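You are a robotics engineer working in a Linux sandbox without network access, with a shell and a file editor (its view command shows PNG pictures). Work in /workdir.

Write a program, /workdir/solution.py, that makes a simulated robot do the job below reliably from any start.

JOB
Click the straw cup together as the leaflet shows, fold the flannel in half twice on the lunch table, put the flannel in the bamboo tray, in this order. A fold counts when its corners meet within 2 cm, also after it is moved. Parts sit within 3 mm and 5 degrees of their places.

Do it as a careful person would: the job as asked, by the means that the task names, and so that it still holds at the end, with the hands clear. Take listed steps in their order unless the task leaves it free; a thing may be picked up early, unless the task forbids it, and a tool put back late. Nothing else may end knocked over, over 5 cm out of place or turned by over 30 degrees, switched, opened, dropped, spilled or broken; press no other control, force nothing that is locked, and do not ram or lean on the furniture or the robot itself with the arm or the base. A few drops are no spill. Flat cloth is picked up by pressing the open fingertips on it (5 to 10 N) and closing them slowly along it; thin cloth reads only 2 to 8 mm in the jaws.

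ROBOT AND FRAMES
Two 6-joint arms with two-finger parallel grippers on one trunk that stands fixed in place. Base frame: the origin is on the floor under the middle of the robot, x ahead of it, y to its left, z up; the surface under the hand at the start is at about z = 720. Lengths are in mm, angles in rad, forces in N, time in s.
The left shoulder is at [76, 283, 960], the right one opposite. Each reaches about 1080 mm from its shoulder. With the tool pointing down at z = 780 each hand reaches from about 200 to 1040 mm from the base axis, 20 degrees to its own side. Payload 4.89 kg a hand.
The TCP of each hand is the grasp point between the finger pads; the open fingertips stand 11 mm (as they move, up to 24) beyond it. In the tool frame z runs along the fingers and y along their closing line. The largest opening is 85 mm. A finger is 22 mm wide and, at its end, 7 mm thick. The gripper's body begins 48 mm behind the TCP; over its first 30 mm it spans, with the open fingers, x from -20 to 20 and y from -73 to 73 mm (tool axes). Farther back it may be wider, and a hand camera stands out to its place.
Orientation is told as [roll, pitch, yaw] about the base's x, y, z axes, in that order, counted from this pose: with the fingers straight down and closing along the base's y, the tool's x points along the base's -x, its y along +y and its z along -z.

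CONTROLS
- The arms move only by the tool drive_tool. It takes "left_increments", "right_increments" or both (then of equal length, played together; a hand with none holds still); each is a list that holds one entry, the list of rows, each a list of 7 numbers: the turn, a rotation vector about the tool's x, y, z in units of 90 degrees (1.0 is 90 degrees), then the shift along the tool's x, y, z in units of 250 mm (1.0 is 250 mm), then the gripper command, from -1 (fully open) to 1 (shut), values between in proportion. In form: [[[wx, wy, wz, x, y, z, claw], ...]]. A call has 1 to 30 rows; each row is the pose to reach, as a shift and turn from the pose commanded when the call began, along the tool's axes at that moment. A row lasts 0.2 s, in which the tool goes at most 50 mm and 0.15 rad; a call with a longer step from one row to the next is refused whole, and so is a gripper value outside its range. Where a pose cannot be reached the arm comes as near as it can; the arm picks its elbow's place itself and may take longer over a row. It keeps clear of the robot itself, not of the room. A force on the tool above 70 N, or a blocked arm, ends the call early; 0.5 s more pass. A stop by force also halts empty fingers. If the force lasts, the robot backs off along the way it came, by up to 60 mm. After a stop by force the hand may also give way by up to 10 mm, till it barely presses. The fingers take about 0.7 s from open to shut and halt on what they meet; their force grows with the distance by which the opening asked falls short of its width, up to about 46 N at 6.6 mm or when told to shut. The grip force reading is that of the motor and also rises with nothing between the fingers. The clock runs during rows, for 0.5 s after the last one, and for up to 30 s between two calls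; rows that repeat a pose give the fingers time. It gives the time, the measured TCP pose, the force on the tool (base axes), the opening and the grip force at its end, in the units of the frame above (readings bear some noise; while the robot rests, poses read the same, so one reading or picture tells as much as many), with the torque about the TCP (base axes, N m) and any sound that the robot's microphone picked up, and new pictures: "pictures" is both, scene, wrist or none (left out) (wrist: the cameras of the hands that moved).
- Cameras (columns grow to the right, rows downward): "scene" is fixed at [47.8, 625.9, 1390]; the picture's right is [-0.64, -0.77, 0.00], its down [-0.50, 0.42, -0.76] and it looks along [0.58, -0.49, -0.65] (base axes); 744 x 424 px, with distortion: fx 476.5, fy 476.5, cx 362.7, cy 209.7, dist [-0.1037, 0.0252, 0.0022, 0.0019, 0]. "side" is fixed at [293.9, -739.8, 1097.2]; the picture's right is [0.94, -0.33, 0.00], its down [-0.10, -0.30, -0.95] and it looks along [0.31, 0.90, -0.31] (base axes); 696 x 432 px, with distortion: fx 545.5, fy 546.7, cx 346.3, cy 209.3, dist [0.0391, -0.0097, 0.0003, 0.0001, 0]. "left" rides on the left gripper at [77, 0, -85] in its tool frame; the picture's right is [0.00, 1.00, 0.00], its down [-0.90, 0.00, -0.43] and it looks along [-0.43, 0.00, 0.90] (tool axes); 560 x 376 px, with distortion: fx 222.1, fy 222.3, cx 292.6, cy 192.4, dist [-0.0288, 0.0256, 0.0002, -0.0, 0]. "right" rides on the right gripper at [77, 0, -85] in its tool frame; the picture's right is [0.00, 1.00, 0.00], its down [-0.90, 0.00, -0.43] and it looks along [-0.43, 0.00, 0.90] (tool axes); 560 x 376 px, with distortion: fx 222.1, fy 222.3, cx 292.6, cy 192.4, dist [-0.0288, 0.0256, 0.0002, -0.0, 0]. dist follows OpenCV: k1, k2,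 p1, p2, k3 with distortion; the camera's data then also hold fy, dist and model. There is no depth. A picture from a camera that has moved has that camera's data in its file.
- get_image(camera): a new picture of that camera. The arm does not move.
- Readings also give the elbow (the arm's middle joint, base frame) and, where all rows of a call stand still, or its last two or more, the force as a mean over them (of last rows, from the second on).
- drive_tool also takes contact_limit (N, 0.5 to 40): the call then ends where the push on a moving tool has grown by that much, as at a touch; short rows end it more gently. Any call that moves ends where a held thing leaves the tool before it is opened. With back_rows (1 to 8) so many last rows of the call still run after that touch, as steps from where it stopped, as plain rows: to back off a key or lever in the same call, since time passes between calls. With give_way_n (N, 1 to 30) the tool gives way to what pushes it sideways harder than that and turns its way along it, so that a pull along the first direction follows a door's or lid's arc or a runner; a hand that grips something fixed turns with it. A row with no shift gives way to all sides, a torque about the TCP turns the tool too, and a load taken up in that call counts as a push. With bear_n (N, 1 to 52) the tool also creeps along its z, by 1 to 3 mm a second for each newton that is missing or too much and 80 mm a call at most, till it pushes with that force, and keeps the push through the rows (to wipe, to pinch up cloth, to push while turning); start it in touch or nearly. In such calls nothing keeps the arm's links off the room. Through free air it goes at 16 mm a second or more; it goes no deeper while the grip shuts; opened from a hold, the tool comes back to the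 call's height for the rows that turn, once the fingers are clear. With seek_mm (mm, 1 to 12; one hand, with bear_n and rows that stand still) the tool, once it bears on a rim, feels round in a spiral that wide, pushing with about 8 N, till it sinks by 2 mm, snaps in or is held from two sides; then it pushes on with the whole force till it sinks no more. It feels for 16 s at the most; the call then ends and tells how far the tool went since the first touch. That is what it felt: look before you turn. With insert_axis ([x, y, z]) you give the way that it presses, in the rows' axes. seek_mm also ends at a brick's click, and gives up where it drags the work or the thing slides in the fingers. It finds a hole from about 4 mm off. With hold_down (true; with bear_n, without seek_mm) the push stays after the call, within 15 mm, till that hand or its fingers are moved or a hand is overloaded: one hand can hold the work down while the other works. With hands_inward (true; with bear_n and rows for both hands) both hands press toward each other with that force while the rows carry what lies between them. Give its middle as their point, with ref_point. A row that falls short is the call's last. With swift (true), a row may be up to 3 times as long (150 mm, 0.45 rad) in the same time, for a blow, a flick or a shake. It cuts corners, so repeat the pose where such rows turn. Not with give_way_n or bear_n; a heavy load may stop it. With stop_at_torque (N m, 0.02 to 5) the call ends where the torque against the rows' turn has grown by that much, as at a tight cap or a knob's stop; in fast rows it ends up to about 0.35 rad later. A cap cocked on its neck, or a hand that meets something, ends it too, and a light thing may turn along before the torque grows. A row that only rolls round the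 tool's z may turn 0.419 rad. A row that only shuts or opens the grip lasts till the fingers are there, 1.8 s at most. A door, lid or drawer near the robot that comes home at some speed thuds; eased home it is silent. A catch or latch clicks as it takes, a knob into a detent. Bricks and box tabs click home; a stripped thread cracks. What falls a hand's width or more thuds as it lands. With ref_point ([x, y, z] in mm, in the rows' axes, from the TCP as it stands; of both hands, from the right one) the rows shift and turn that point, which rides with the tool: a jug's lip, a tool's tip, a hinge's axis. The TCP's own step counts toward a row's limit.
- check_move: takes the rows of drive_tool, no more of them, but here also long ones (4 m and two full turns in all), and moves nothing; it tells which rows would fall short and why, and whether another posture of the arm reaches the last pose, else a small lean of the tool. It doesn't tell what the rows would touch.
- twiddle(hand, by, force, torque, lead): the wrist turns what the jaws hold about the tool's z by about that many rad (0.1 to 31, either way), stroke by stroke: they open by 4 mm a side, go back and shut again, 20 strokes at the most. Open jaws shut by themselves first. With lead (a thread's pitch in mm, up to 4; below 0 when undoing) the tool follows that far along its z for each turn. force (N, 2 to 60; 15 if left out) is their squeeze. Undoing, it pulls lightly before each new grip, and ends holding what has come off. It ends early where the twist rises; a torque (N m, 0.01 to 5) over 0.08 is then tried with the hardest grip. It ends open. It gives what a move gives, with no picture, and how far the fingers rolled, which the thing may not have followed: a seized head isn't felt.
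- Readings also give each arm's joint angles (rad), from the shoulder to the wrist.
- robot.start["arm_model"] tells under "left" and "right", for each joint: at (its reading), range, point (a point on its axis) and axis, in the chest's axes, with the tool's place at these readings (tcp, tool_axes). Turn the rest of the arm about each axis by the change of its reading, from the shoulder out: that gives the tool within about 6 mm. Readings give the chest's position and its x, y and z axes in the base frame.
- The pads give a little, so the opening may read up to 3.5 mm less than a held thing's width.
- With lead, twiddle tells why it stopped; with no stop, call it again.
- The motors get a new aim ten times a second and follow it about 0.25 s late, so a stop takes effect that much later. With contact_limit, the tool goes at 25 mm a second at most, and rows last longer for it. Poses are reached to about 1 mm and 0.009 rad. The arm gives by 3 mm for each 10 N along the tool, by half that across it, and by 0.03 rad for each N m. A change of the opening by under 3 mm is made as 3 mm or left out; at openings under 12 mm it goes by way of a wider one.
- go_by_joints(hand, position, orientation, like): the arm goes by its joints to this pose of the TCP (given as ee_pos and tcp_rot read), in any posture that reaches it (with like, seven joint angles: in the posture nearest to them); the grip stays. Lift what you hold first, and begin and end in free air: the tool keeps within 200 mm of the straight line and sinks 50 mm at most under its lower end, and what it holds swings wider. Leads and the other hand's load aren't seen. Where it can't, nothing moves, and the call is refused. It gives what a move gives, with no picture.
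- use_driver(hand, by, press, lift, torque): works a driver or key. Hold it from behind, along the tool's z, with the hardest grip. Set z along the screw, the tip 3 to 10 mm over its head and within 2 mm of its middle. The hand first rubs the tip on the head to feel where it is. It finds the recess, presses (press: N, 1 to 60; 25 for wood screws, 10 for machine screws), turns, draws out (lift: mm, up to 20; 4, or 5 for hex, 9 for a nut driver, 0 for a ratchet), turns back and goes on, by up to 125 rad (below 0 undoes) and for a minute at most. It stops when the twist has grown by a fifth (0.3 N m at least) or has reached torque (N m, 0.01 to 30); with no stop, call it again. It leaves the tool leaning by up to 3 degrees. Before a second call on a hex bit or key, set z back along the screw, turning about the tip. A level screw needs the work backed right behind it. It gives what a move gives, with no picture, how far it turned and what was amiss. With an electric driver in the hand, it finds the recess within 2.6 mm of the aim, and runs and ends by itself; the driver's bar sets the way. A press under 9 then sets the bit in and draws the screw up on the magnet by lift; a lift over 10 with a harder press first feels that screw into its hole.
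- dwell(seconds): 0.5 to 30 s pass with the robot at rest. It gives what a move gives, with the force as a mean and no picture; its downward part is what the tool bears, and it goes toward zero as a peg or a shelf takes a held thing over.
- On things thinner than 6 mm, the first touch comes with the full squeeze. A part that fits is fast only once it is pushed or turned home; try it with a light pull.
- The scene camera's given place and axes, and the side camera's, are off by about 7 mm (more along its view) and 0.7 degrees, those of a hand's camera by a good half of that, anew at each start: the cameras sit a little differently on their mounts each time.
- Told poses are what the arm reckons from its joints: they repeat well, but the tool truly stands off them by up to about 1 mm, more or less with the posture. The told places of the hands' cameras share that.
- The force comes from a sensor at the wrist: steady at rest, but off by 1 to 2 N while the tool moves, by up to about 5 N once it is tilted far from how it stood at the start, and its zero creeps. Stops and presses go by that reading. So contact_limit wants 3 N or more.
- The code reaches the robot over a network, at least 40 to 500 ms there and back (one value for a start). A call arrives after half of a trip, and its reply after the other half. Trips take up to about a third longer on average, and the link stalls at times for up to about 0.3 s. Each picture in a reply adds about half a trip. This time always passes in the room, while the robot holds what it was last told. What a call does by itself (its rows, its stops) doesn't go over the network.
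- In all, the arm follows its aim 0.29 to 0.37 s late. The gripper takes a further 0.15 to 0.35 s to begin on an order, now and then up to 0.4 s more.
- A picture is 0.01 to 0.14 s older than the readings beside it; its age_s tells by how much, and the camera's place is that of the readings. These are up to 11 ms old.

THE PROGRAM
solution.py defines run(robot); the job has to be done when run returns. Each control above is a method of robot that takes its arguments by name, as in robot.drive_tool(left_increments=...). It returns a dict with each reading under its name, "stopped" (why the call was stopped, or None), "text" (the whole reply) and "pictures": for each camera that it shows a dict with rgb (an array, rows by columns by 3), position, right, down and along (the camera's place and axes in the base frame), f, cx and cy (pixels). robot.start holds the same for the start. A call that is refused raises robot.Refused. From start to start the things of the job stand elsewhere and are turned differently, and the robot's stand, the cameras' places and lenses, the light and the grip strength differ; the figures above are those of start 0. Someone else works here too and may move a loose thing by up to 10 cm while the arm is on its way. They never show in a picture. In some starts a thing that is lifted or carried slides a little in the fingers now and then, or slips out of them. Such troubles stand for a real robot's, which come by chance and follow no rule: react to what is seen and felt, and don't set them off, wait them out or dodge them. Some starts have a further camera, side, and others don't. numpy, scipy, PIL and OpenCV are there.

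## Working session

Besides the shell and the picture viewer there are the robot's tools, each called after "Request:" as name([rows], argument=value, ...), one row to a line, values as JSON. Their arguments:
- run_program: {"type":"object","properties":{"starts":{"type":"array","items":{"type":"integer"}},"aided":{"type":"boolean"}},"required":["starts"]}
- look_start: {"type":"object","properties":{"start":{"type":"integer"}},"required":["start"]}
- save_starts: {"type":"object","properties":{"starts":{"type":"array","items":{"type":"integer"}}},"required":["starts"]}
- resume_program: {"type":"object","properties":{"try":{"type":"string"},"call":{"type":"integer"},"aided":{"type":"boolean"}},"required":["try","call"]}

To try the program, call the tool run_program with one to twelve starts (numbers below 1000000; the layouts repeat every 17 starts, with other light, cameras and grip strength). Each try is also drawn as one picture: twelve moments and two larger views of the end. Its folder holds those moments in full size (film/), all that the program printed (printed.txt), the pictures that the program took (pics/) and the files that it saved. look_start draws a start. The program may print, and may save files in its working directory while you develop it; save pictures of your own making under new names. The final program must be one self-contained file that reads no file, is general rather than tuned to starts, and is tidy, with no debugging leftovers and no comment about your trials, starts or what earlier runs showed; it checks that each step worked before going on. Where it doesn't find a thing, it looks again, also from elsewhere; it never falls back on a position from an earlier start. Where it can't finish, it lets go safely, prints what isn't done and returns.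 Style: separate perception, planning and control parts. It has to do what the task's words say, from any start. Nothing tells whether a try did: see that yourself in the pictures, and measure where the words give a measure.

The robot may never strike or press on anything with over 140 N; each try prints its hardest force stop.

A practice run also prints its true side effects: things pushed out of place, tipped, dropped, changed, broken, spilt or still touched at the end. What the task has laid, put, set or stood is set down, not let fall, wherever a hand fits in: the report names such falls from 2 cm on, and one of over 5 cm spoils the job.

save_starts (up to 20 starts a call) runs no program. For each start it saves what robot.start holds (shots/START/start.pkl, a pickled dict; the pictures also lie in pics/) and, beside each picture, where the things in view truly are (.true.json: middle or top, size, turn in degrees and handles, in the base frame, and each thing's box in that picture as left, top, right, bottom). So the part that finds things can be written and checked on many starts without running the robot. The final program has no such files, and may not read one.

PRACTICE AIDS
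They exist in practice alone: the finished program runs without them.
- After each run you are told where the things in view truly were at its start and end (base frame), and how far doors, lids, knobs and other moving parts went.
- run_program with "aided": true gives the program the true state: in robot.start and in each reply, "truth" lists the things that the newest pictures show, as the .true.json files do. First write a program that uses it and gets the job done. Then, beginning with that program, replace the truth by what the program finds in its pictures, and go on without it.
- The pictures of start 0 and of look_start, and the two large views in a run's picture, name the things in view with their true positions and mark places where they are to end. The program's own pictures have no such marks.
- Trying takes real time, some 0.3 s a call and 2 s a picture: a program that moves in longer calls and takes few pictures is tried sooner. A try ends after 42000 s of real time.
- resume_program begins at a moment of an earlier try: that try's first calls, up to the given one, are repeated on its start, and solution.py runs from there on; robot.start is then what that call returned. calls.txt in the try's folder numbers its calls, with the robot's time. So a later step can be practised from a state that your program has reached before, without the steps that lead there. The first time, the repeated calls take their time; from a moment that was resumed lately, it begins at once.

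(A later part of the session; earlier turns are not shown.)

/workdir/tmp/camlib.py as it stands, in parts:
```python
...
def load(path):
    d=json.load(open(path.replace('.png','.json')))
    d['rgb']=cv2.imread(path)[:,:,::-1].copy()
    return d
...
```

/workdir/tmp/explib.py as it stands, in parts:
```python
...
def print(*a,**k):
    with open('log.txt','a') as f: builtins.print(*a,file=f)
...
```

```bash
cd /workdir; cat src/e_plan.py | sed -n 1,110p; head -30 runs/035_start260/log.txt | cut -c1-250; grep -l . shots/*/pics/*scene.true.json | head -3
```

```text
# ---------------------------------------------------------------------------
# Planning: where things are, and how the hand gets at them
# ---------------------------------------------------------------------------

Way = namedtuple('Way', 'place axes opening', defaults=(None, None, None))


class Scene:
    """What is known of the table."""

    def __init__(self):
        self.edge = None        # x of the table's near edge
        self.board = None
        self.stand = None       # foot of the straw's stand
        self.handles = 0.0      # heading of the holder's handles
        self.bodies = {}        # by kind, wherever they were last seen
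        self.in_cup = []        # kinds that have been fitted

    def may_hold_a_part(self, place):
        left_end = self.board.corners[:, 1].max() + 230 if self.board else 300
        return self.edge < place[0] < self.edge + 445 and -850 < place[1] < left_end

    def inset(self, points):
        """How far these points lie inside the board's outline."""
        local = (np.atleast_2d(points) - self.board.centre) @ turn(Z, self.board.heading)
        return (np.array(BOARD_SIDES) / 2 - np.abs(local[:, :2])).min(1)

    def level(self, points):
        """Height of the table or the board under these points."""
        return BOARD_THICKNESS * (self.inset(points) > -3)

    def sure_level(self, body):
        """Height of what a part stands on, or None near the board's edge."""
        inset = self.inset(body.middle)[0]
        return BOARD_THICKNESS if inset > 18 else 0.0 if inset < -18 - body.kind.radius else None

    def move_board(self, board):
        if self.stand is not None:
            spin = turn(Z, wrap(board.heading - self.board.heading, 180))
            self.stand = at(board.centre + spin @ (self.stand - self.board.centre), 0)
        self.board = board

    def place_cup(self, place):
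        for kind in [HOLDER] + self.in_cup:
            self.bodies[kind] = Body(kind, at(place, kind.seat), Z)

    def board_edge(self):
        corners = self.board.corners
        return np.vstack([np.linspace(a, b, 70) for a, b in zip(corners, np.roll(corners, -1, 0))])

    def obstacles(self, *without):
        points = [body.surface() for kind, body in self.bodies.items() if kind not in without]
        if HOLDER in self.bodies and HOLDER not in without:
            points += [handle_points(self.bodies[HOLDER], self.handles + a) for a in (-7, 0, 7)]
        if self.stand is not None:
            points.append([self.stand + 10 * towards(a) + STAND_TOP * Z for a in range(0, 360, 30)])
        return np.vstack(points)

    @property
    def cup(self):
        return self.bodies[HOLDER].foot

    @property
    def cup_face(self):
        """The part by which the cup is best known from above."""
        return next((kind for kind in (LID, LINER) if kind in self.in_cup), HOLDER)

    @property
    def cup_top(self):
        return max([HANDLE_TOP] + [kind.seat + kind.height for kind in self.in_cup])

    @property
    def free_spot(self):
        """A place beside the board that is free once the holder has left it."""
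        return np.array([self.edge + 210, self.board.corners[:, 1].max() + 100, 0])

    @property
    def cloth_line(self):
        """y of the middle of the free strip between the board and the tray."""
        return self.board.corners[:, 1].max() + 197


def attitude(axes, azimuth):
    """Tool axes as a lean (rotation vector) and a yaw within half a turn of the azimuth."""
    lean = unit(np.cross(-Z, axes[:, 2])) * np.radians(angle_between(-Z, axes[:, 2]))
    upright = Rotation.from_rotvec(-lean).as_matrix() @ axes
    return lean, azimuth + wrap(heading(-upright[:, 0]) - azimuth)


def nearest_yaw(closing_line, wanted):
    """The yaw nearest to the wanted one at which the fingers close along a line."""
    return wanted + wrap(heading(closing_line) - 90 - wanted, 180)


def overreach(way, base):
    """How much too far from the arm's base a pose lies."""
    wrist = way.place - WRIST_LENGTH * way.axes[:, 2] - at(base, SHOULDER_LEVEL)
    return max(0.0, np.hypot(*wrist[:2]) - np.sqrt(max(WRIST_REACH ** 2 - wrist[2] ** 2, 0)))


def within_reach(way, base):
    return way._replace(place=way.place + overreach(way, base) * unit(base - at(way.place, 0)))


def camera_above(place, height, yaw):
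    return Way(at(place, height) - pointing_down(yaw) @ CAMERA_PLACE, pointing_down(yaw), WIDE_OPEN)


def camera_on(place, height, base):
    """The pose that shows a place clear of the fingers, from as nearly above as the arm reaches."""
VAR 5 (3, 62)
   1.7 l n5 [560.0, 330.0, 335.0] > [559.9, 330.5, 335.0] y-0 l0 F[0.8, -0.3, 0.2] g85.2/0.0  
   3.6 r n6 [600.0, -210.0, 335.0] > [600.1, -209.1, 334.8] y-0 l0 F[-0.2, 0.0, -0.6] g85.2/0.0 wrist  
>> move_holder
>> reach_for holder
>> look_closely holder
   7.5 r n15 [665.1, 16.5, 110.0] > [665.0, 16.8, 110.3] y85 l0 F[0.0, -0.1, 0.3] g60.4/0.1 wrist  
   9.6 r n6 [748.8, 9.2, 110.0] > [748.7, 9.3, 110.3] y85 l0 F[-0.4, 0.1, 0.0] g60.4/0.0 wrist  
   11.6 r n6 [703.0, -32.0, 110.0] > [703.3, -31.6, 109.8] y85 l0 F[0.1, 0.1, 0.2] g60.4/0.0 wrist  
<< search holder holder mid [703.2, -31.8, 21.3] ax [-0.008, -0.002, 1.0] ERR [0.1, 0.1, -1.7] tilt 0/0
<< look_closely  holder mid [703.1, -32.3, 23.0] ax [0.0, 0.0, 1.0] ERR [0.1, -0.3, 0.0] tilt 0/0
   13.5 r n4 [707.4, 22.6, 110.0] > [707.2, 23.5, 109.8] y86 l0 F[0.2, -0.5, 0.1] g44.4/0.1  
   16.1 r n9 [707.4, 22.6, 67.9] > [707.7, 22.8, 68.2] y86 l0 F[0.4, 0.0, 0.2] g44.4/0.1 6  
   17.4 r n3 [707.4, 22.6, 67.9] > [707.6, 22.8, 68.2] y86 l0 F[0.2, -0.1, 0.0] g44.0/0.1 wrist  
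   AGREE 0.93 holder mid [702.9, -32.4, 23.0] ax [0.002, 0.03, 1.0] ERR [-0.1, -0.1, -0.0] tilt 2/0
<< reach_for  (holder mid [703.1, -32.3, 23.0] ax [0.0, 0.0, 1.0] ERR [0.1, -0.3, 0.0] tilt 0/0, Way([707.4, 22.6, 67.9] yaw 86 lean 0))
   19.3 r n2 [707.4, 22.6, 67.9] > [707.5, 22.8, 68.1] y86 l0 F[-0.2, 0.0, 0.0] g5.6/27.8  
   25.9 r n29 [547.0, -368.5, 79.9] > [547.2, -368.1, 79.2] y90 l0 F[0.2, 0.1, -1.4] g5.6/27.8  
   27.9 r n5 [547.0, -368.5, 65.9] > [547.1, -368.1, 68.0] y90 l0 F[0.0, 0.1, 0.2] g5.6/27.2 4 stopped in row 5 (right hand): the force on the tool changed by as much as  
   29.4 r n1 [547.1, -368.1, 68.0] > [547.1, -368.1, 68.0] y90 l0 F[-0.1, -0.3, 0.6] g44.0/0.1  
>> look_closely holder
   31.4 r n6 [505.0, -378.5, 110.0] > [504.8, -378.5, 109.9] y90 l0 F[-0.2, 0.2, 0.3] g60.0/0.1 wrist  
   33.4 r n6 [589.0, -378.5, 110.0] > [589.0, -378.1, 109.9] y90 l0 F[0.0, 0.1, -0.1] g60.0/0.1 wrist  
   35.4 r n6 [547.0, -423.5, 110.0] > [547.3, -423.6, 109.9] y90 l0 F[0.0, 0.4, 0.1] g60.0/0.1 wrist  
<< search holder holder mid [547.4, -423.3, 21.5] ax [-0.02, 0.004, 1.0] ERR [0.2, 0.8, -1.5] tilt 1/0
<< look_closely  holder mid [547.0, -423.5, 23.0] ax [0.0, 0.0, 1.0] ERR [0.0, 0.5, 0.0] tilt 0/0
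>> lay_out
>> corners_to_lift
>> observe left [697.0, 202.5, 0.0]
   39.7 r n16 [617.0, -377.5, 260.0] > [616.4, -377.4, 260.0] y-0 l0 F[0.1, -0.1, -0.2] g84.8/0.0  
shots/0/pics/000_scene.true.json
shots/1/pics/000_scene.true.json
shots/10/pics/000_scene.true.json
```

```bash
cd /workdir; python3 - <<'E'
import json,glob
for s in range(17):
    for f in glob.glob(f'shots/{s}/pics/*scene.true.json'):
        T=json.load(open(f)); T=T if isinstance(T,list) else T.get('things',T)
        out=[]
        for t in T:
            if any(k in t['name'] for k in ('board','bamboo','lunch','leaflet')):
                out.append((t['name'][:8],t.get('centre',t.get('top')),t.get('yaw'),t.get('size')))
        print(s,out)
E
```

```text
0 [('lunch ta', [750.0, 100.0, 720.0], 180.0, [760.0, 1360.0]), ('bamboo t', [519.0, 421.0, 729.0], -70.0, [210.0, 210.0, 18.0]), ('cup part', [598.0, -245.0, 742.0], -93.0, [230.0, 165.0, 45.0]), ('straw cu', [914.0, 163.0, 853.0], -75.0, [420.0, 193.0, 265.0])]
1 [('lunch ta', [800.0, 100.0, 720.0], 180.0, [760.0, 1360.0]), ('bamboo t', [665.0, 436.0, 729.0], -86.0, [210.0, 210.0, 18.0]), ('cup part', [645.0, -245.0, 742.0], -90.0, [230.0, 165.0, 45.0])]
2 [('lunch ta', [700.0, 50.0, 720.0], -180.0, [760.0, 1360.0]), ('straw cu', [868.0, 147.0, 853.0], -104.0, [420.0, 193.0, 265.0]), ('bamboo t', [563.0, 322.0, 729.0], -93.0, [210.0, 210.0, 18.0]), ('cup part', [545.0, -295.0, 742.0], -90.0, [230.0, 165.0, 45.0])]
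3 [('lunch ta', [850.0, 50.0, 720.0], 180.0, [760.0, 1360.0]), ('cup part', [710.0, -296.0, 742.0], -95.0, [230.0, 165.0, 45.0]), ('bamboo t', [612.0, 354.0, 729.0], -65.0, [210.0, 210.0, 18.0])]
4 [('lunch ta', [850.0, 0.0, 720.0], -180.0, [760.0, 1360.0]), ('cup part', [695.0, -345.0, 742.0], -90.0, [230.0, 165.0, 45.0]), ('bamboo t', [611.0, 342.0, 729.0], -60.0, [210.0, 210.0, 18.0])]
5 [('lunch ta', [850.0, 100.0, 720.0], 180.0, [760.0, 1360.0]), ('bamboo t', [705.0, 381.0, 729.0], -86.0, [210.0, 210.0, 18.0]), ('cup part', [696.0, -243.0, 742.0], -94.0, [230.0, 165.0, 45.0])]
6 [('lunch ta', [850.0, 100.0, 720.0], -180.0, [760.0, 1360.0]), ('bamboo t', [651.0, 407.0, 729.0], -83.0, [210.0, 210.0, 18.0]), ('cup part', [708.0, -249.0, 742.0], -84.0, [230.0, 165.0, 45.0])]
7 [('lunch ta', [800.0, -50.0, 720.0], 180.0, [760.0, 1360.0]), ('bamboo t', [647.0, 211.0, 729.0], -79.0, [210.0, 210.0, 18.0]), ('cup part', [645.0, -395.0, 742.0], -90.0, [230.0, 165.0, 45.0])]
8 [('lunch ta', [850.0, 150.0, 720.0], 180.0, [760.0, 1360.0]), ('cup part', [693.0, -196.0, 742.0], -91.0, [230.0, 165.0, 45.0]), ('bamboo t', [711.0, 452.0, 729.0], -101.0, [210.0, 210.0, 18.0])]
9 [('lunch ta', [800.0, -50.0, 720.0], -180.0, [760.0, 1360.0]), ('cup part', [640.0, -394.0, 742.0], -92.0, [230.0, 165.0, 45.0]), ('bamboo t', [546.0, 285.0, 729.0], -93.0, [210.0, 210.0, 18.0]), ('straw cu', [978.0, 37.0, 853.0], -90.0, [420.0, 193.0, 265.0])]
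10 [('lunch ta', [850.0, 50.0, 720.0], 180.0, [760.0, 1360.0]), ('cup part', [695.0, -295.0, 742.0], -90.0, [230.0, 165.0, 45.0]), ('bamboo t', [637.0, 355.0, 729.0], -103.0, [210.0, 210.0, 18.0])]
11 [('lunch ta', [850.0, 0.0, 720.0], -180.0, [760.0, 1360.0]), ('bamboo t', [718.0, 350.0, 729.0], -112.0, [210.0, 210.0, 18.0]), ('cup part', [695.0, -345.0, 742.0], -90.0, [230.0, 165.0, 45.0])]
12 [('lunch ta', [800.0, 150.0, 720.0], 180.0, [760.0, 1360.0]), ('bamboo t', [576.0, 444.0, 729.0], -111.0, [210.0, 210.0, 18.0]), ('cup part', [645.0, -195.0, 742.0], -90.0, [230.0, 165.0, 45.0]), ('straw cu', [982.0, 232.0, 853.0], -81.0, [420.0, 193.0, 265.0])]
13 [('lunch ta', [750.0, 50.0, 720.0], 180.0, [760.0, 1360.0]), ('bamboo t', [535.0, 386.0, 729.0], -96.0, [210.0, 210.0, 18.0]), ('cup part', [595.0, -295.0, 742.0], -90.0, [230.0, 165.0, 45.0]), ('straw cu', [922.0, -15.0, 853.0], -89.0, [420.0, 193.0, 265.0])]
14 [('lunch ta', [750.0, 0.0, 720.0], -180.0, [760.0, 1360.0]), ('cup part', [595.0, -345.0, 742.0], -90.0, [230.0, 165.0, 45.0]), ('bamboo t', [584.0, 307.0, 729.0], -105.0, [210.0, 210.0, 18.0])]
15 [('lunch ta', [800.0, 100.0, 720.0], 180.0, [760.0, 1360.0]), ('cup part', [645.0, -245.0, 742.0], -90.0, [230.0, 165.0, 45.0]), ('bamboo t', [599.0, 415.0, 729.0], -111.0, [210.0, 210.0, 18.0]), ('straw cu', [974.0, 219.0, 853.0], -77.0, [420.0, 193.0, 265.0])]
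16 [('lunch ta', [850.0, 0.0, 720.0], 180.0, [760.0, 1360.0]), ('bamboo t', [654.0, 338.0, 729.0], -57.0, [210.0, 210.0, 18.0])]
```

```bash
cd /workdir; ls runs/035_start260/pics | tail -30; ls runs/035_start260/film; python3 - <<'E'
import json,glob
for s in range(17):
    seen={}
    for f in glob.glob(f'shots/{s}/pics/*.true.json'):
        T=json.load(open(f)); T=T if isinstance(T,list) else T.get('things',T)
        for t in T: seen[t['name']]=t
    if s==5: 
        for n,t in seen.items(): print('   ',n,t.get('centre',t.get('top')),t.get('yaw'),t.get('size'))
    print(s,[(n[:18],t.get('centre',t.get('top')),t.get('yaw')) for n,t in seen.items() if 'leaflet' in n or 'lunch' in n])
E
```

```text
006_right.json
006_right.png
010_right.json
010_right.png
017_right.json
017_right.png
019_right.json
019_right.png
020_right.json
020_right.png
023_left.json
023_left.png
030_left.json
030_left.png
031_left.json
031_left.png
064_right.json
064_right.png
066_left.json
066_left.png
066_right.json
066_right.png
077_right.json
077_right.png
082_right.json
082_right.png
094_right.json
094_right.png
096_right.json
096_right.png
00_0s.png
01_14s.png
02_31s.png
03_46s.png
04_59s.png
05_71s.png
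06_91s.png
07_106s.png
08_120s.png
09_136s.png
10_160s.png
11_173s.png
0 [('lunch table', [750.0, 100.0, 720.0], 180.0), ('straw cup leaflet', [914.0, 163.0, 853.0], -75.0)]
1 [('lunch table', [800.0, 100.0, 720.0], 180.0)]
2 [('lunch table', [700.0, 50.0, 720.0], -180.0), ('straw cup leaflet', [868.0, 147.0, 853.0], -104.0)]
3 [('lunch table', [850.0, 50.0, 720.0], 180.0)]
4 [('lunch table', [850.0, 0.0, 720.0], -180.0)]
    two-handled cup holder [703.0, -32.0, 756.0] 85.0 [140.0, 84.0, 72.0]
    white cup liner [746.0, -168.0, 773.0] -94.0 [60.0, 60.0, 90.0]
    purple name band [736.0, -263.0, 735.0] -94.0 [67.0, 67.0, 14.0]
    blue straw [739.0, -341.0, 790.0] -94.0 [16.0, 16.0, 124.0]
    yellow cup lid [656.0, -165.0, 742.0] -94.0 [66.0, 66.0, 28.0]
    pink mouthpiece [645.0, -249.0, 743.0] -94.0 [15.0, 15.0, 30.0]
    green straw cover [645.0, -319.0, 762.0] -94.0 [29.0, 29.0, 68.0]
    flannel [696.0, 194.0, 739.0] None None
    lunch table [850.0, 100.0, 720.0] 180.0 [760.0, 1360.0]
    cloth tray [705.0, 381.0, 725.0] -86.0 [200.0, 200.0]
    bamboo tray [705.0, 381.0, 729.0] -86.0 [210.0, 210.0, 18.0]
    cup parts board [696.0, -243.0, 742.0] -94.0 [230.0, 165.0, 45.0]
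5 [('lunch table', [850.0, 100.0, 720.0], 180.0)]
6 [('lunch table', [850.0, 100.0, 720.0], -180.0)]
7 [('lunch table', [800.0, -50.0, 720.0], 180.0)]
8 [('lunch table', [850.0, 150.0, 720.0], 180.0)]
9 [('lunch table', [800.0, -50.0, 720.0], -180.0), ('straw cup leaflet', [978.0, 37.0, 853.0], -90.0)]
10 [('lunch table', [850.0, 50.0, 720.0], 180.0)]
11 [('lunch table', [850.0, 0.0, 720.0], -180.0)]
12 [('lunch table', [800.0, 150.0, 720.0], 180.0), ('straw cup leaflet', [982.0, 232.0, 853.0], -81.0)]
13 [('lunch table', [750.0, 50.0, 720.0], 180.0), ('straw cup leaflet', [922.0, -15.0, 853.0], -89.0)]
14 [('lunch table', [750.0, 0.0, 720.0], -180.0)]
15 [('lunch table', [800.0, 100.0, 720.0], 180.0), ('straw cup leaflet', [974.0, 219.0, 853.0], -77.0)]
16 [('lunch table', [850.0, 0.0, 720.0], 180.0)]
```

View /workdir/runs/035_start260/film.png

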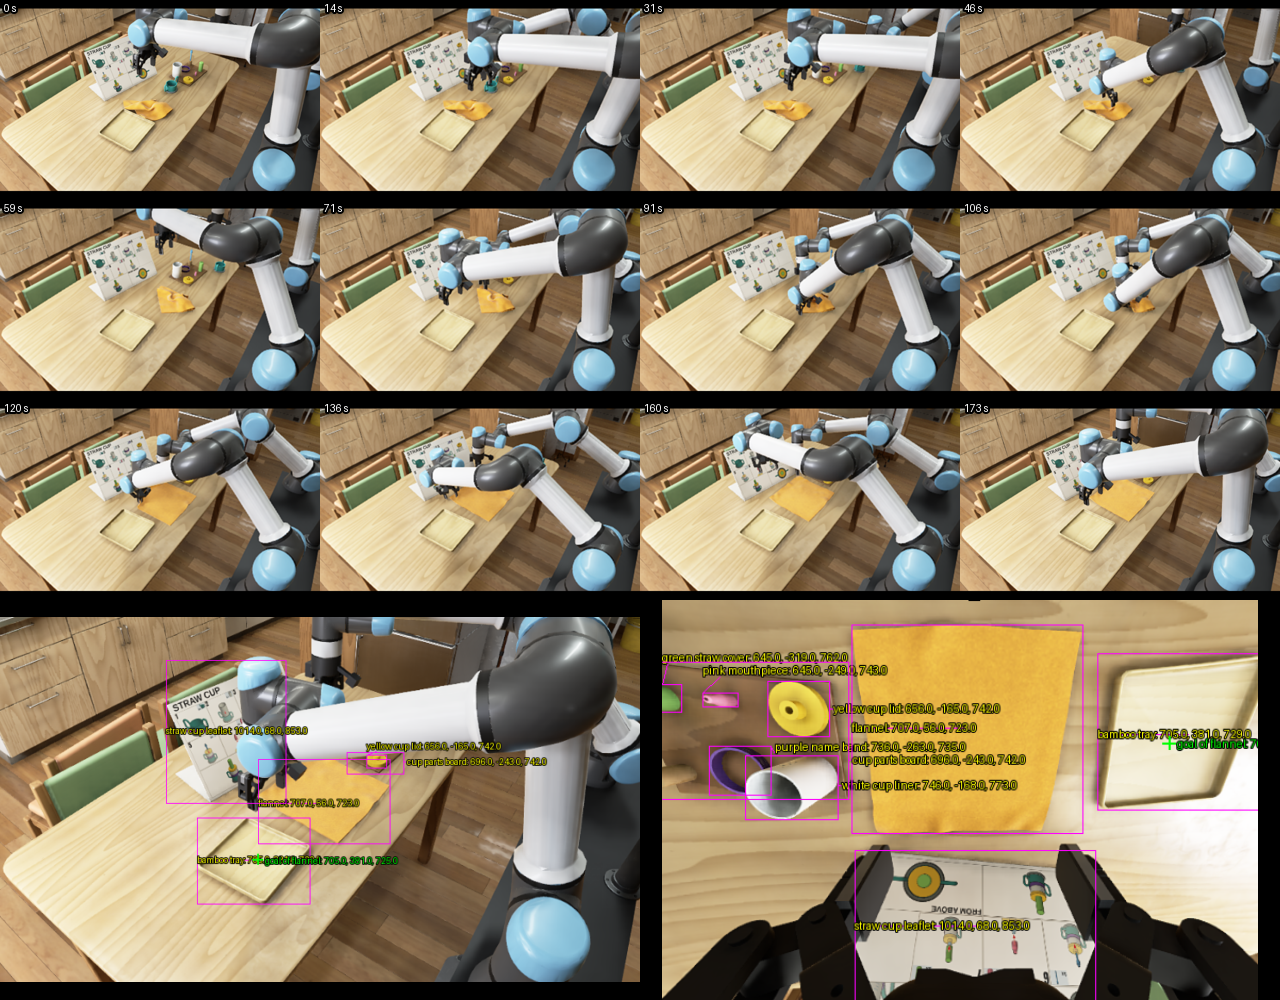

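```bash
cd /workdir/runs/035_start260; python3 -c "
from PIL import Image
ims=[Image.open(f) for f in ('pics/064_right.png','pics/066_right.png','pics/082_right.png','pics/096_right.png')]
m=Image.new('RGB',(1120,752))
for i,im in enumerate(ims): m.paste(im,(i%2*560,i//2*376))
m.save('/workdir/tmp/m.png')"; cat printed.txt | head -30; grep -h "leaflet" /workdir/runs/035_start260/*.txt | head
```

```text
(no output)
```

View /workdir/tmp/m.png

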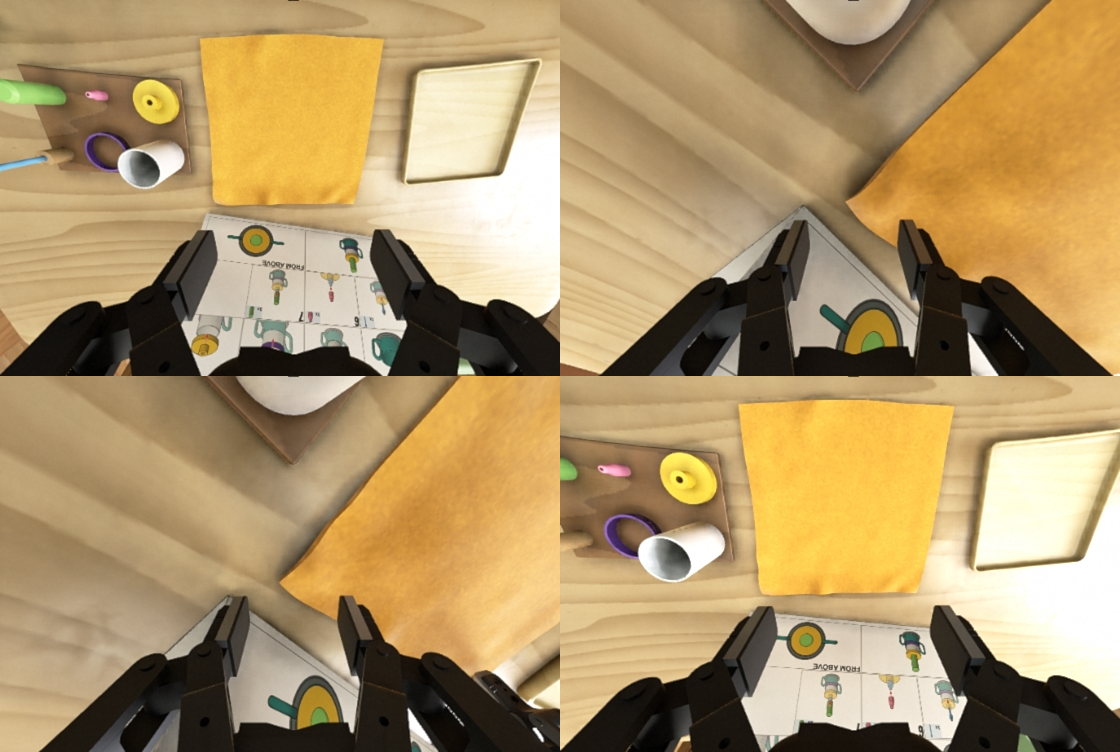

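```bash
cd /workdir; awk '/>> fold_once/,/>> fold_again/' runs/035_start255/log.txt | grep -v "^>>\|^<<" | tail -42 | cut -c1-200; ls runs/035_start255/pics | grep png | tr '\n' ' '
```

```text
   CLOTH peek [[429.0, 225.0, 3.0], [434.0, -69.0, 4.0], [722.0, -67.0, 3.0], [722.0, 223.0, 7.0]] open 0.99 top 9.0 c [577.0, 78.0] max 414
   130.8 l n2 [713.1, 218.6, 40.1] > [713.7, 219.6, 40.0] y-45 l4 F[-0.3, 0.2, 1.1] g52.4/0.0  
   132.9 l n12 [713.1, 218.6, 5.1] > [713.8, 219.9, 26.5] y-45 l4 F[-0.1, 0.3, 2.9] g52.4/0.3 3.5 stopped in row 8 (left hand): the force on the tool changed by as much as w 
   134.2 l n3 [716.7, 222.1, 33.1] > [716.1, 221.5, 32.9] y-45 l11 F[0.3, -0.1, 0.3] g52.4/0.0  
   135.6 l n12 [716.7, 222.1, -1.9] > [716.3, 221.5, 26.3] y-45 l11 F[-0.4, 0.3, 0.8] g52.4/0.1 3.5 stopped in row 4 (left hand): the force on the tool changed by as much as w 
   136.7 r n2 [715.6, -57.1, 40.1] > [716.4, -56.2, 41.0] y41 l4 F[-0.3, 0.3, 0.3] g52.4/0.1  
   138.7 r n12 [715.6, -57.1, 5.1] > [716.4, -56.2, 27.1] y41 l4 F[-0.4, 0.2, 2.1] g52.4/0.5 3.5 stopped in row 7 (right hand): the force on the tool changed by as much as  
   139.8 r n2 [718.9, -60.9, 33.7] > [719.7, -60.9, 33.5] y41 l11 F[-0.7, 0.8, -0.1] g52.4/0.0  
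   141.3 r n12 [718.9, -60.9, -1.3] > [719.1, -60.6, 26.8] y41 l11 F[-0.1, 1.2, 1.4] g52.4/0.0 3.5 stopped in row 4 (right hand): the force on the tool changed by as much as  
   155.3 l n30 [700.4, 205.8, 23.8] > [701.4, 206.3, 26.9] y-45 l7 F[0.7, 0.0, 6.5] g5.6/11.0 wrist  
   155.3 r n30 [703.7, -43.6, 24.4] > [703.8, -42.6, 27.2] y41 l7 F[-0.6, 3.4, 6.5] g4.4/11.2 wrist  
   CLOTH peek [[431.0, 224.0, 3.0], [437.0, -69.0, 4.0], [700.0, -43.0, 4.0], [703.0, 204.0, 14.0]] open 0.97 top 15.0 c [579.0, 77.0] max 381
   161.8 l n5 [699.2, 204.7, 23.9] > [700.1, 204.5, 26.8] y-45 l7 F[1.6, -0.2, 5.6] g4.4/40.1 wrist  
   161.8 r n5 [702.6, -42.3, 24.5] > [703.4, -42.1, 27.3] y41 l7 F[1.2, 0.8, 6.1] g4.4/10.0 wrist  
   CLOTH peek [[431.0, 224.0, 3.0], [437.0, -69.0, 4.0], [700.0, -42.0, 4.0], [701.0, 202.0, 14.0]] open 0.97 top 15.0 c [579.0, 77.0] max 378
   163.0 l n2 [699.2, 204.7, 38.9] > [699.4, 204.8, 38.6] y-45 l7 F[-1.1, -0.1, 0.3] g4.4/39.9 wrist  
   163.0 r n2 [702.6, -42.3, 39.5] > [702.3, -42.5, 39.6] y41 l7 F[0.0, 0.6, -0.3] g4.4/10.3 wrist  
   CLOTH peek [[431.0, 224.0, 3.0], [437.0, -69.0, 4.0], [699.0, -43.0, 17.0], [700.0, 202.0, 25.0]] open 0.97 top 28.0 c [579.0, 77.0] max 378
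   165.2 l n7 [624.9, 195.4, 97.3] > [625.1, 195.2, 97.1] y-79 l9 F[0.1, -0.6, 0.6] g4.0/39.4 wrist  
   165.2 r n7 [629.2, -4.4, 97.3] > [629.2, -4.7, 97.6] y75 l9 F[0.5, 0.7, -0.3] g4.4/9.2 wrist  
   CLOTH peek [[430.0, 224.0, 3.0], [438.0, -69.0, 4.0], [625.0, -7.0, 75.0], [624.0, 192.0, 84.0]] open 0.74 top 87.0 c [561.0, 82.0] max 320
   167.4 l n7 [517.2, 190.8, 68.1] > [517.0, 191.4, 68.4] y-105 l10 F[0.9, -1.1, 1.2] g4.0/39.8 wrist  
   167.4 r n7 [522.9, 15.3, 68.1] > [522.5, 14.5, 68.6] y101 l10 F[0.4, 0.3, 0.5] g4.4/9.3 wrist  
   CLOTH peek [[429.0, 224.0, 3.0], [439.0, -69.0, 4.0], [520.0, 10.0, 45.0], [514.0, 188.0, 55.0]] open 0.54 top 60.0 c [526.0, 85.0] max 293
   169.4 l n6 [453.0, 196.6, 43.9] > [453.5, 196.8, 44.4] y-135 l12 F[0.9, 0.1, 1.3] g4.0/39.9 wrist  
   169.4 r n6 [459.6, -18.7, 43.9] > [459.5, -18.4, 44.3] y131 l12 F[0.8, 0.3, -0.3] g4.0/8.5 wrist  
   CLOTH peek [[388.0, 219.0, 3.0], [440.0, -73.0, 3.0], [458.0, -24.0, 21.0], [449.0, 195.0, 31.0]] open 0.52 top 41.0 c [485.0, 88.0] max 297
   171.6 l n7 [449.5, 200.1, 34.0] > [450.4, 199.2, 36.0] y-135 l12 F[0.4, -1.0, 6.4] g18.0/0.0 wrist  
   171.6 r n7 [455.8, -22.1, 34.0] > [456.1, -21.5, 35.2] y131 l12 F[1.3, 0.7, 0.9] g18.0/0.4 wrist  
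   CLOTH peek [[390.0, 216.0, 3.0], [445.0, -73.0, 4.0], [455.0, -28.0, 32.0], [446.0, 205.0, 26.0]] open 0.51 top 41.0 c [486.0, 88.0] max 294
   173.7 l n7 [440.8, 208.8, 34.9] > [441.6, 208.0, 36.7] y-135 l12 F[0.1, -1.6, 6.0] g43.2/0.4 wrist  
   173.7 r n7 [446.6, -30.2, 34.9] > [446.6, -30.1, 35.7] y131 l12 F[1.1, 0.6, 0.7] g42.8/0.3 wrist  
   CLOTH peek [[390.0, 216.0, 3.0], [445.0, -73.0, 4.0], [442.0, -39.0, 25.0], [447.0, 205.0, 26.0]] open 0.51 top 41.0 c [486.0, 88.0] max 294
   175.9 l n7 [410.6, 239.1, 52.1] > [410.8, 239.1, 52.3] y-135 l12 F[0.8, 0.0, 0.0] g51.6/0.1 wrist  
   175.9 r n7 [414.5, -58.5, 52.1] > [414.2, -58.7, 52.3] y131 l12 F[1.2, 0.4, -0.1] g52.0/0.1 wrist  
   CLOTH peek [[389.0, 217.0, 3.0], [445.0, -74.0, 4.0], [433.0, -45.0, 16.0], [411.0, 211.0, 9.0]] open 0.52 top 37.0 c [485.0, 88.0] max 296
   177.4 l n4 [410.6, 239.1, 124.3] > [410.5, 239.1, 124.7] y-135 l12 F[0.1, -0.3, 0.4] g51.6/0.0 wrist  
   177.4 r n4 [414.5, -58.5, 124.3] > [414.0, -58.8, 124.0] y131 l12 F[0.3, 0.4, -0.4] g52.0/0.1 wrist  
   CLOTH peek [[389.0, 217.0, 3.0], [445.0, -74.0, 4.0], [433.0, -45.0, 16.0], [412.0, 211.0, 10.0]] open 0.52 top 37.0 c [485.0, 88.0] max 296
   182.6 l n22 [547.0, 379.2, 250.0] > [547.4, 379.7, 250.3] y0 l0 F[-0.4, -0.7, 0.5] g85.2/0.1  
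   187.5 r n21 [526.4, 181.2, 235.1] > [526.5, 179.3, 236.2] y-0 l8 F[0.2, -0.1, -0.5] g84.8/0.1 wrist  
   CLOTH seen [[389.0, 217.0, 3.0], [445.0, -74.0, 4.0], [433.0, -45.0, 16.0], [412.0, 211.0, 10.0]] open 0.52 top 37.0 c [485.0, 88.0] max 296
000_left.png 000_right.png 000_scene.png 000_side.png 002_right.png 003_right.png 005_right.png 006_right.png 010_right.png 019_right.png 020_right.png 021_right.png 024_left.png 031_left.png 033_left.png 065_right.png 067_left.png 067_right.png 078_left.png 078_right.png 080_left.png 080_right.png 081_left.png 081_right.png 082_left.png 082_right.png 084_left.png 084_right.png 085_left.png 085_right.png 086_left.png 086_right.png 087_left.png 087_right.png 088_left.png 088_right.png 090_left.png 090_right.png 092_right.png 109_right.png 111_left.png 113_left.png 118_left.png 120_left.png 121_left.png 122_left.png 123_left.png 125_left.png 127_left.png 131_left.png 136_left.png 140_left.png 142_left.png 144_left.png 145_left.png 149_left.png 150_left.png 151_left.png 156_left.png 158_left.png 159_left.png 160_left.png 161_left.png 166_left.png 168_left.png 173_left.png 177_left.png 181_left.png 183_left.png 185_left.png 187_left.png 192_left.png 193_left.png 195_left.png 196_left.png 197_left.png 198_left.png 199_left.png 201_left.png 205_left.png 210_left.png 214_left.png 216_left.png 218_left.png 219_left.png 221_left.png 222_left.png 
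```

```bash
cd /workdir/runs; python3 -c "
from PIL import Image
fs=['035_start255/pics/%s.png'%n for n in ('084_left','085_left','086_left','088_left','092_right','085_right')]
m=Image.new('RGB',(1680,752))
for i,f in enumerate(fs): m.paste(Image.open(f),(i%3*560,i//3*376))
m.save('/workdir/tmp/m.png')"; ls /workdir/tmp | tr '\n' ' '
```

```text
a.png a.txt an11.py b.png b.txt build.py camlib.py cases.py ce.py ce2.py col.py cuponly.py dbg.py drop.py e1.py e10.py e11.py e12.py e13.py e14.py e15.py e16.py e17.py e18.py e19.py e2.py e20.py e21.py e22.py e23.py e24.py e25.py e26.py e27.py e3.py e4.py e5.py e6.py e7.py e8.py e9.py ed.py ev.py exp10.py exp11.py exp12.py exp13.py exp14.py exp14_full.py exp7.py exp8.py exp9.py explib.py fs2.py fs3.py fs4.py fs5.py fs6.py fsum.sh full.py geo.py lib.py logtool.py m.png mock.py mont.py nocup.py o.png o1.txt o2.txt packs.py peek.py pinchview.py pk.py pk1.py pk2.py plib.py quick.py reach.py reg.py room.py src_before_e6 sum.sh t1.py t10.py t11.py t12.py t13.py t14.py t15.py t16.py t2.py t20.py t21.py t22.py t23.py t24.py t3.py t4.py t5.py t6.py t7.py t8.py t9.py var.py 
```

View /workdir/tmp/m.png

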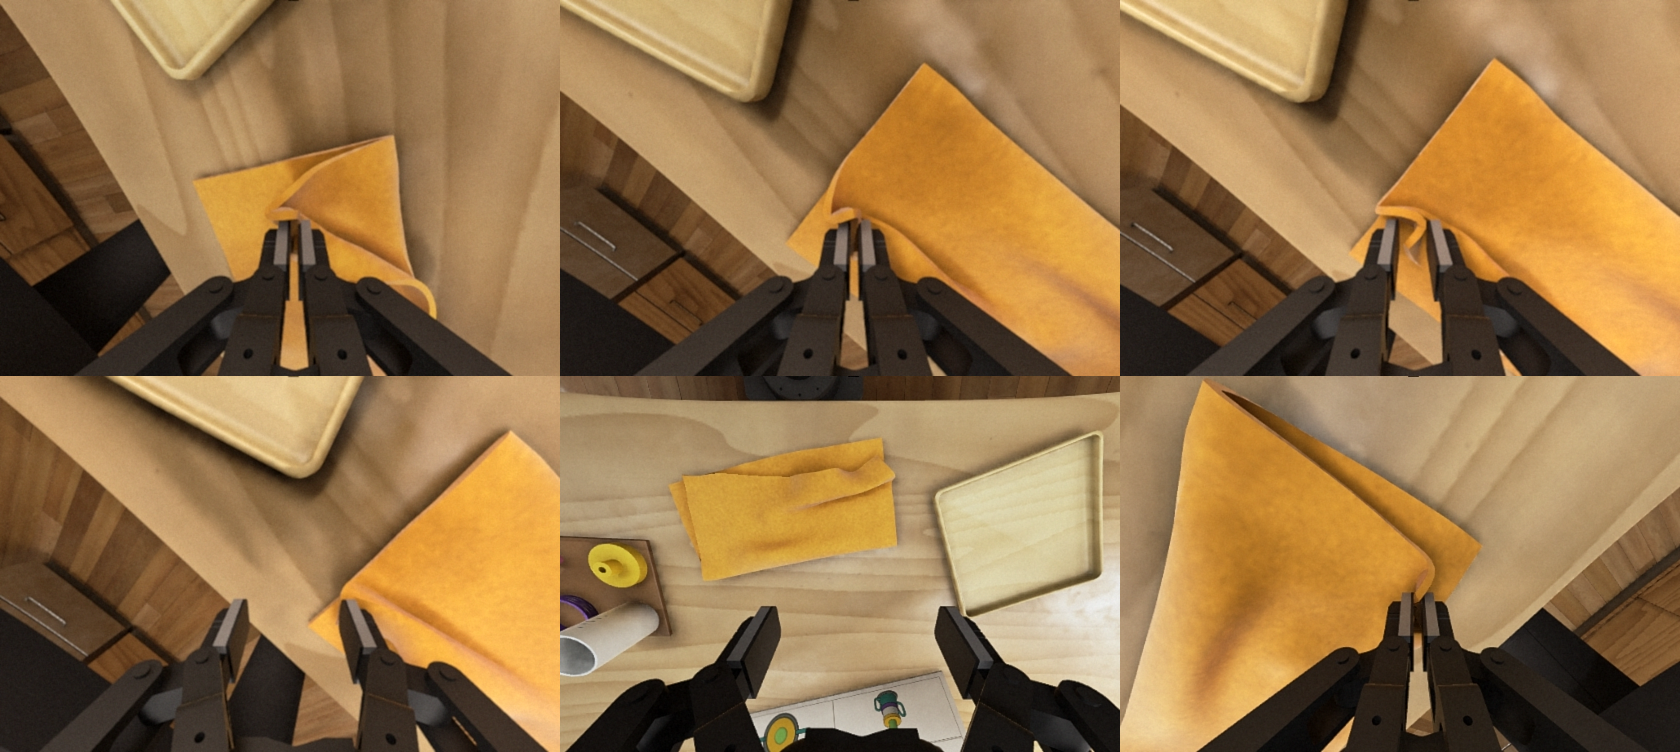

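```bash
cd /workdir; for d in runs/0{25,26,27,28,29,30,31,32,33,34}_start*; do echo $d; done | awk -F_ '!s[$1]++' | while read d; do echo "== $d"; grep -n -A9 "def over(self" $d/solution.py | grep -v '"""' | cut -c1-170; grep -A4 "^def _variant" $d/solution.py | cut -c1-250; done
```

```text
== runs/025_start102
def _variant(k):
    i = _ORDER.index(k) if k in _ORDER else 0
    A, B, C, D = (0, 45, 52), (0, 45, 40), (40, 0, 41), (40, 0, 31)
    V = dict(zip(('INSET', 'SLANT', 'FLAP1'), [C, B, A, D, A, C, B, A, B, D, C, A][i]), SIDE2=k in (1, 3, 5, 6, 11, 16))
    globals().update(V); log('VAR', k, V)
== runs/026_start2
== runs/027_start119
1075:    def over(self):
1076-        ways = []
1077-        for t in np.linspace(0, 1, 9)[1:]:
1078-            place = self.pinch.spot + (self.end - self.pinch.spot) * (1 - np.cos(np.pi * t)) / 2
1079-            z = self.end[2] + 8 * (1 - t) + 53 * np.sin(np.pi * t)
1080-            lean = self.pinch.lean - (self.pinch.lean + self.lean) * min(1, 1.3 * t)
1081-            ways.append(self.pinch.turned(self.spin * t).leaning(at(place, z), lean, 10))
1082-        return ways
1083-
1084-    def out(self):
def _variant(k):
    i = _ORDER.index(k) if k in _ORDER else 0
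    V = dict(DRAG_LIFT=(35, 60)[i % 2], FIRST_FOLD_LEAN=(35, 35, 25)[i % 3])
    globals().update(V); log('VAR', k, V)

== runs/028_start136
1080:    def over(self):
1081-        ways = []
1082-        for t in np.linspace(0, 1, 9)[1:]:
1083-            place = self.pinch.spot + (self.end - self.pinch.spot) * (1 - np.cos(np.pi * t)) / 2
1084-            z = self.end[2] + 8 * (1 - t) + 53 * np.sin(np.pi * t)
1085-            lean = self.pinch.lean - (self.pinch.lean + self.lean) * min(1, 1.3 * t)
1086-            ways.append(self.pinch.turned(self.spin * t).leaning(at(place, z), lean, 10))
1087-        return ways
1088-
1089-    def out(self):
def _variant(k):
    i = _ORDER.index(k) if k in _ORDER else 0
    V = dict(DRAG_LIFT=(35, 27)[i % 2])
    globals().update(V); log('VAR', k, V)

== runs/029_start153
1081:    def over(self):
1082-        ways = []
1083-        for t in np.linspace(0, 1, 9)[1:]:
1084-            place = self.pinch.spot + (self.end - self.pinch.spot) * (1 - np.cos(np.pi * t)) / 2
1085-            z = self.end[2] + 8 * (1 - t) + 53 * np.sin(np.pi * t)
1086-            lean = self.pinch.lean - (self.pinch.lean + self.lean) * min(1, 1.3 * t)
1087-            ways.append(self.pinch.turned(self.spin * t).leaning(at(place, z), lean, 10))
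1088-        return ways
1089-
1090-    def out(self):
--
1104:    def over(self):
1105-        ways = []
1106-        for t in np.linspace(0, 1, 9)[1:]:
1107-            place = self.pinch.spot + (self.end - self.pinch.spot) * (1 - np.cos(np.pi * t)) / 2
1108-            z = self.end[2] + 20 - 8 * t + 53 * np.sin(np.pi * t)
1109-            ways.append(self.pinch.turned(self.spin * t).leaning(at(place, z), 7 + 5 * t, self.pinch.thickness))
1110-        return ways
1111-
1112-    def out(self):
1113-        gap, wide = self.pinch.thickness, self.flap + 12
def _variant(k):
    i = _ORDER.index(k) if k in _ORDER else 0
    V = dict(DRAG_LIFT=(120, 120, 48, 48)[(i + 2) % 4], PIN2=bool(i % 2))
    if V['PIN2']: V['SECOND_FOLD_AIM'] = (-2, 2)
    globals().update(V); log('VAR', k, V)
== runs/030_start170
1095:    def over(self):
1097-        pinch, ways = self.pinch, []
1098-        for t in np.linspace(0, 1, 9)[1:]:
1099-            place = pinch.spot + (self.end - pinch.spot) * (1 - np.cos(np.pi * t)) / 2
1100-            z = self.end[2] + 20 - 8 * t + 53 * np.sin(np.pi * t)
1101-            lean = (1 - t) * pinch.lean - t * PINNING_LEAN
1102-            ways.append(pinch.turned(self.spin * t).leaning(at(place, z), lean, pinch.thickness))
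1103-        return ways
1104-
== runs/031_start187
1098:    def over(self):
1100-        pinch, ways = self.pinch, []
1101-        for t in np.linspace(0, 1, 9)[1:]:
1102-            place = pinch.spot + (self.end - pinch.spot) * (1 - np.cos(np.pi * t)) / 2
1103-            z = self.end[2] + 20 - 8 * t + 53 * np.sin(np.pi * t)
1104-            if self.spin:
1105-                if LOW:
1106-                    z = self.end[2] + (37, 55, 65, 60, 42, 24, 15, 12)[int(round(t * 8)) - 1]
1107-                place = place + np.sign(self.spin) * BOW * (.15, .4, .7, .95, 1, .75, .3, 0)[int(round(t * 8)) - 1] * Y
def _variant(k):
    G = {1: (-2, 2), -1: (3, 0)}
    V = {0: dict(SLACK=26, GATHERING_FORCE=3, FIRST_FOLD_AIM=G), 1: dict(SLACK=26, GATHERING_FORCE=8, FIRST_FOLD_AIM=G),
         2: dict(SLACK=32, GATHERING_FORCE=3, FIRST_FOLD_AIM=G), 3: dict(SLACK=32, GATHERING_FORCE=8, FIRST_FOLD_AIM=G),
         5: dict(SLACK=26, GATHERING_FORCE=5, FIRST_FOLD_AIM=G, GATHER_SHIFT=-20), 6: dict(SLACK=26, GATHERING_FORCE=5, FIRST_FOLD_AIM=G, GATHER_SHIFT=20),
== runs/032_start204
1098:    def over(self):
1100-        pinch, ways = self.pinch, []
1101-        for t in np.linspace(0, 1, 9)[1:]:
1102-            place = pinch.spot + (self.end - pinch.spot) * (1 - np.cos(np.pi * t)) / 2
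1103-            z = self.end[2] + 20 - 8 * t + 53 * np.sin(np.pi * t)
1104-            if self.spin:
1105-                z = self.end[2] + LOW_ARCH[int(round(t * 8)) - 1]
1106-                place = place + np.sign(self.spin) * BOW[-int(np.sign(self.spin))] * (.15, .4, .7, .95, 1, .75, .3, 0)[int(round(t * 8)) - 1] * Y
1107-            lean = (1 - t) * pinch.lean - t * PINNING_LEAN
def _variant(k):
    i = _ORDER.index(k) if k in _ORDER else 0
    b = ((0, 40), (15, 55), (-10, 30), (35, 55))[i % 4]
    V = dict(BOW={1: b[0], -1: b[1]}, FIRST_FOLD_AIM={1: (0, 5), -1: (6, 16)})
    globals().update(V); log('VAR', k, b)
== runs/033_start221
1101:    def over(self):
1103-        pinch, ways = self.pinch, []
1104-        for t, offset in zip(np.linspace(0, 1, 9)[1:], self.arch):
1105-            place = at(pinch.spot + (self.end - pinch.spot) * (1 - np.cos(np.pi * t)) / 2, self.end[2]) + offset
1106-            lean = (1 - t) * pinch.lean - t * PINNING_LEAN
1107-            ways.append(pinch.turned(self.spin * t).leaning(place, lean, pinch.thickness))
1108-        return ways
1109-
1110-    def out(self):
def _variant(k):
    i = _ORDER.index(k) if k in _ORDER else 0
    a, t = ((2, 28), (8, 28), (2, 34), (8, 34))[i % 4]
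    V = dict(FIRST_FOLD_AIM={1: (2, 3), -1: (6, a)}, INNER_SURPLUS=t)
    globals().update(V); log('VAR', k, (a, t))
== runs/034_start238
1108:    def over(self):
1110-        pinch, ways = self.pinch, []
1111-        for t, offset in zip(np.linspace(0, 1, 9)[1:], self.arch):
1112-            place = at(pinch.spot + (self.end - pinch.spot) * (1 - np.cos(np.pi * t)) / 2, self.end[2]) + offset
1113-            lean = (1 - t) * pinch.lean - t * PINNING_LEAN
1114-            ways.append(pinch.turned(self.spin * t).leaning(place, lean, pinch.thickness))
1115-        return ways
1116-
1117-    def out(self):
def _variant(k):
    i = _ORDER.index(k) if k in _ORDER else 0
    f, h = ((53, 50), (62, 50), (53, 65), (62, 65))[i % 4]
    V = dict(SECOND_FLAP=f, SECOND_HOLD=h, SECOND_ARCH=np.array(SECOND_ARCH) * np.r_[[(146 - f) / 93] * 7, 1], SCOOP_FORCE=(10, 15)[(i + i // 4) % 2])
    globals().update(V); log('VAR', k, (f, h, V['SCOOP_FORCE']))
```

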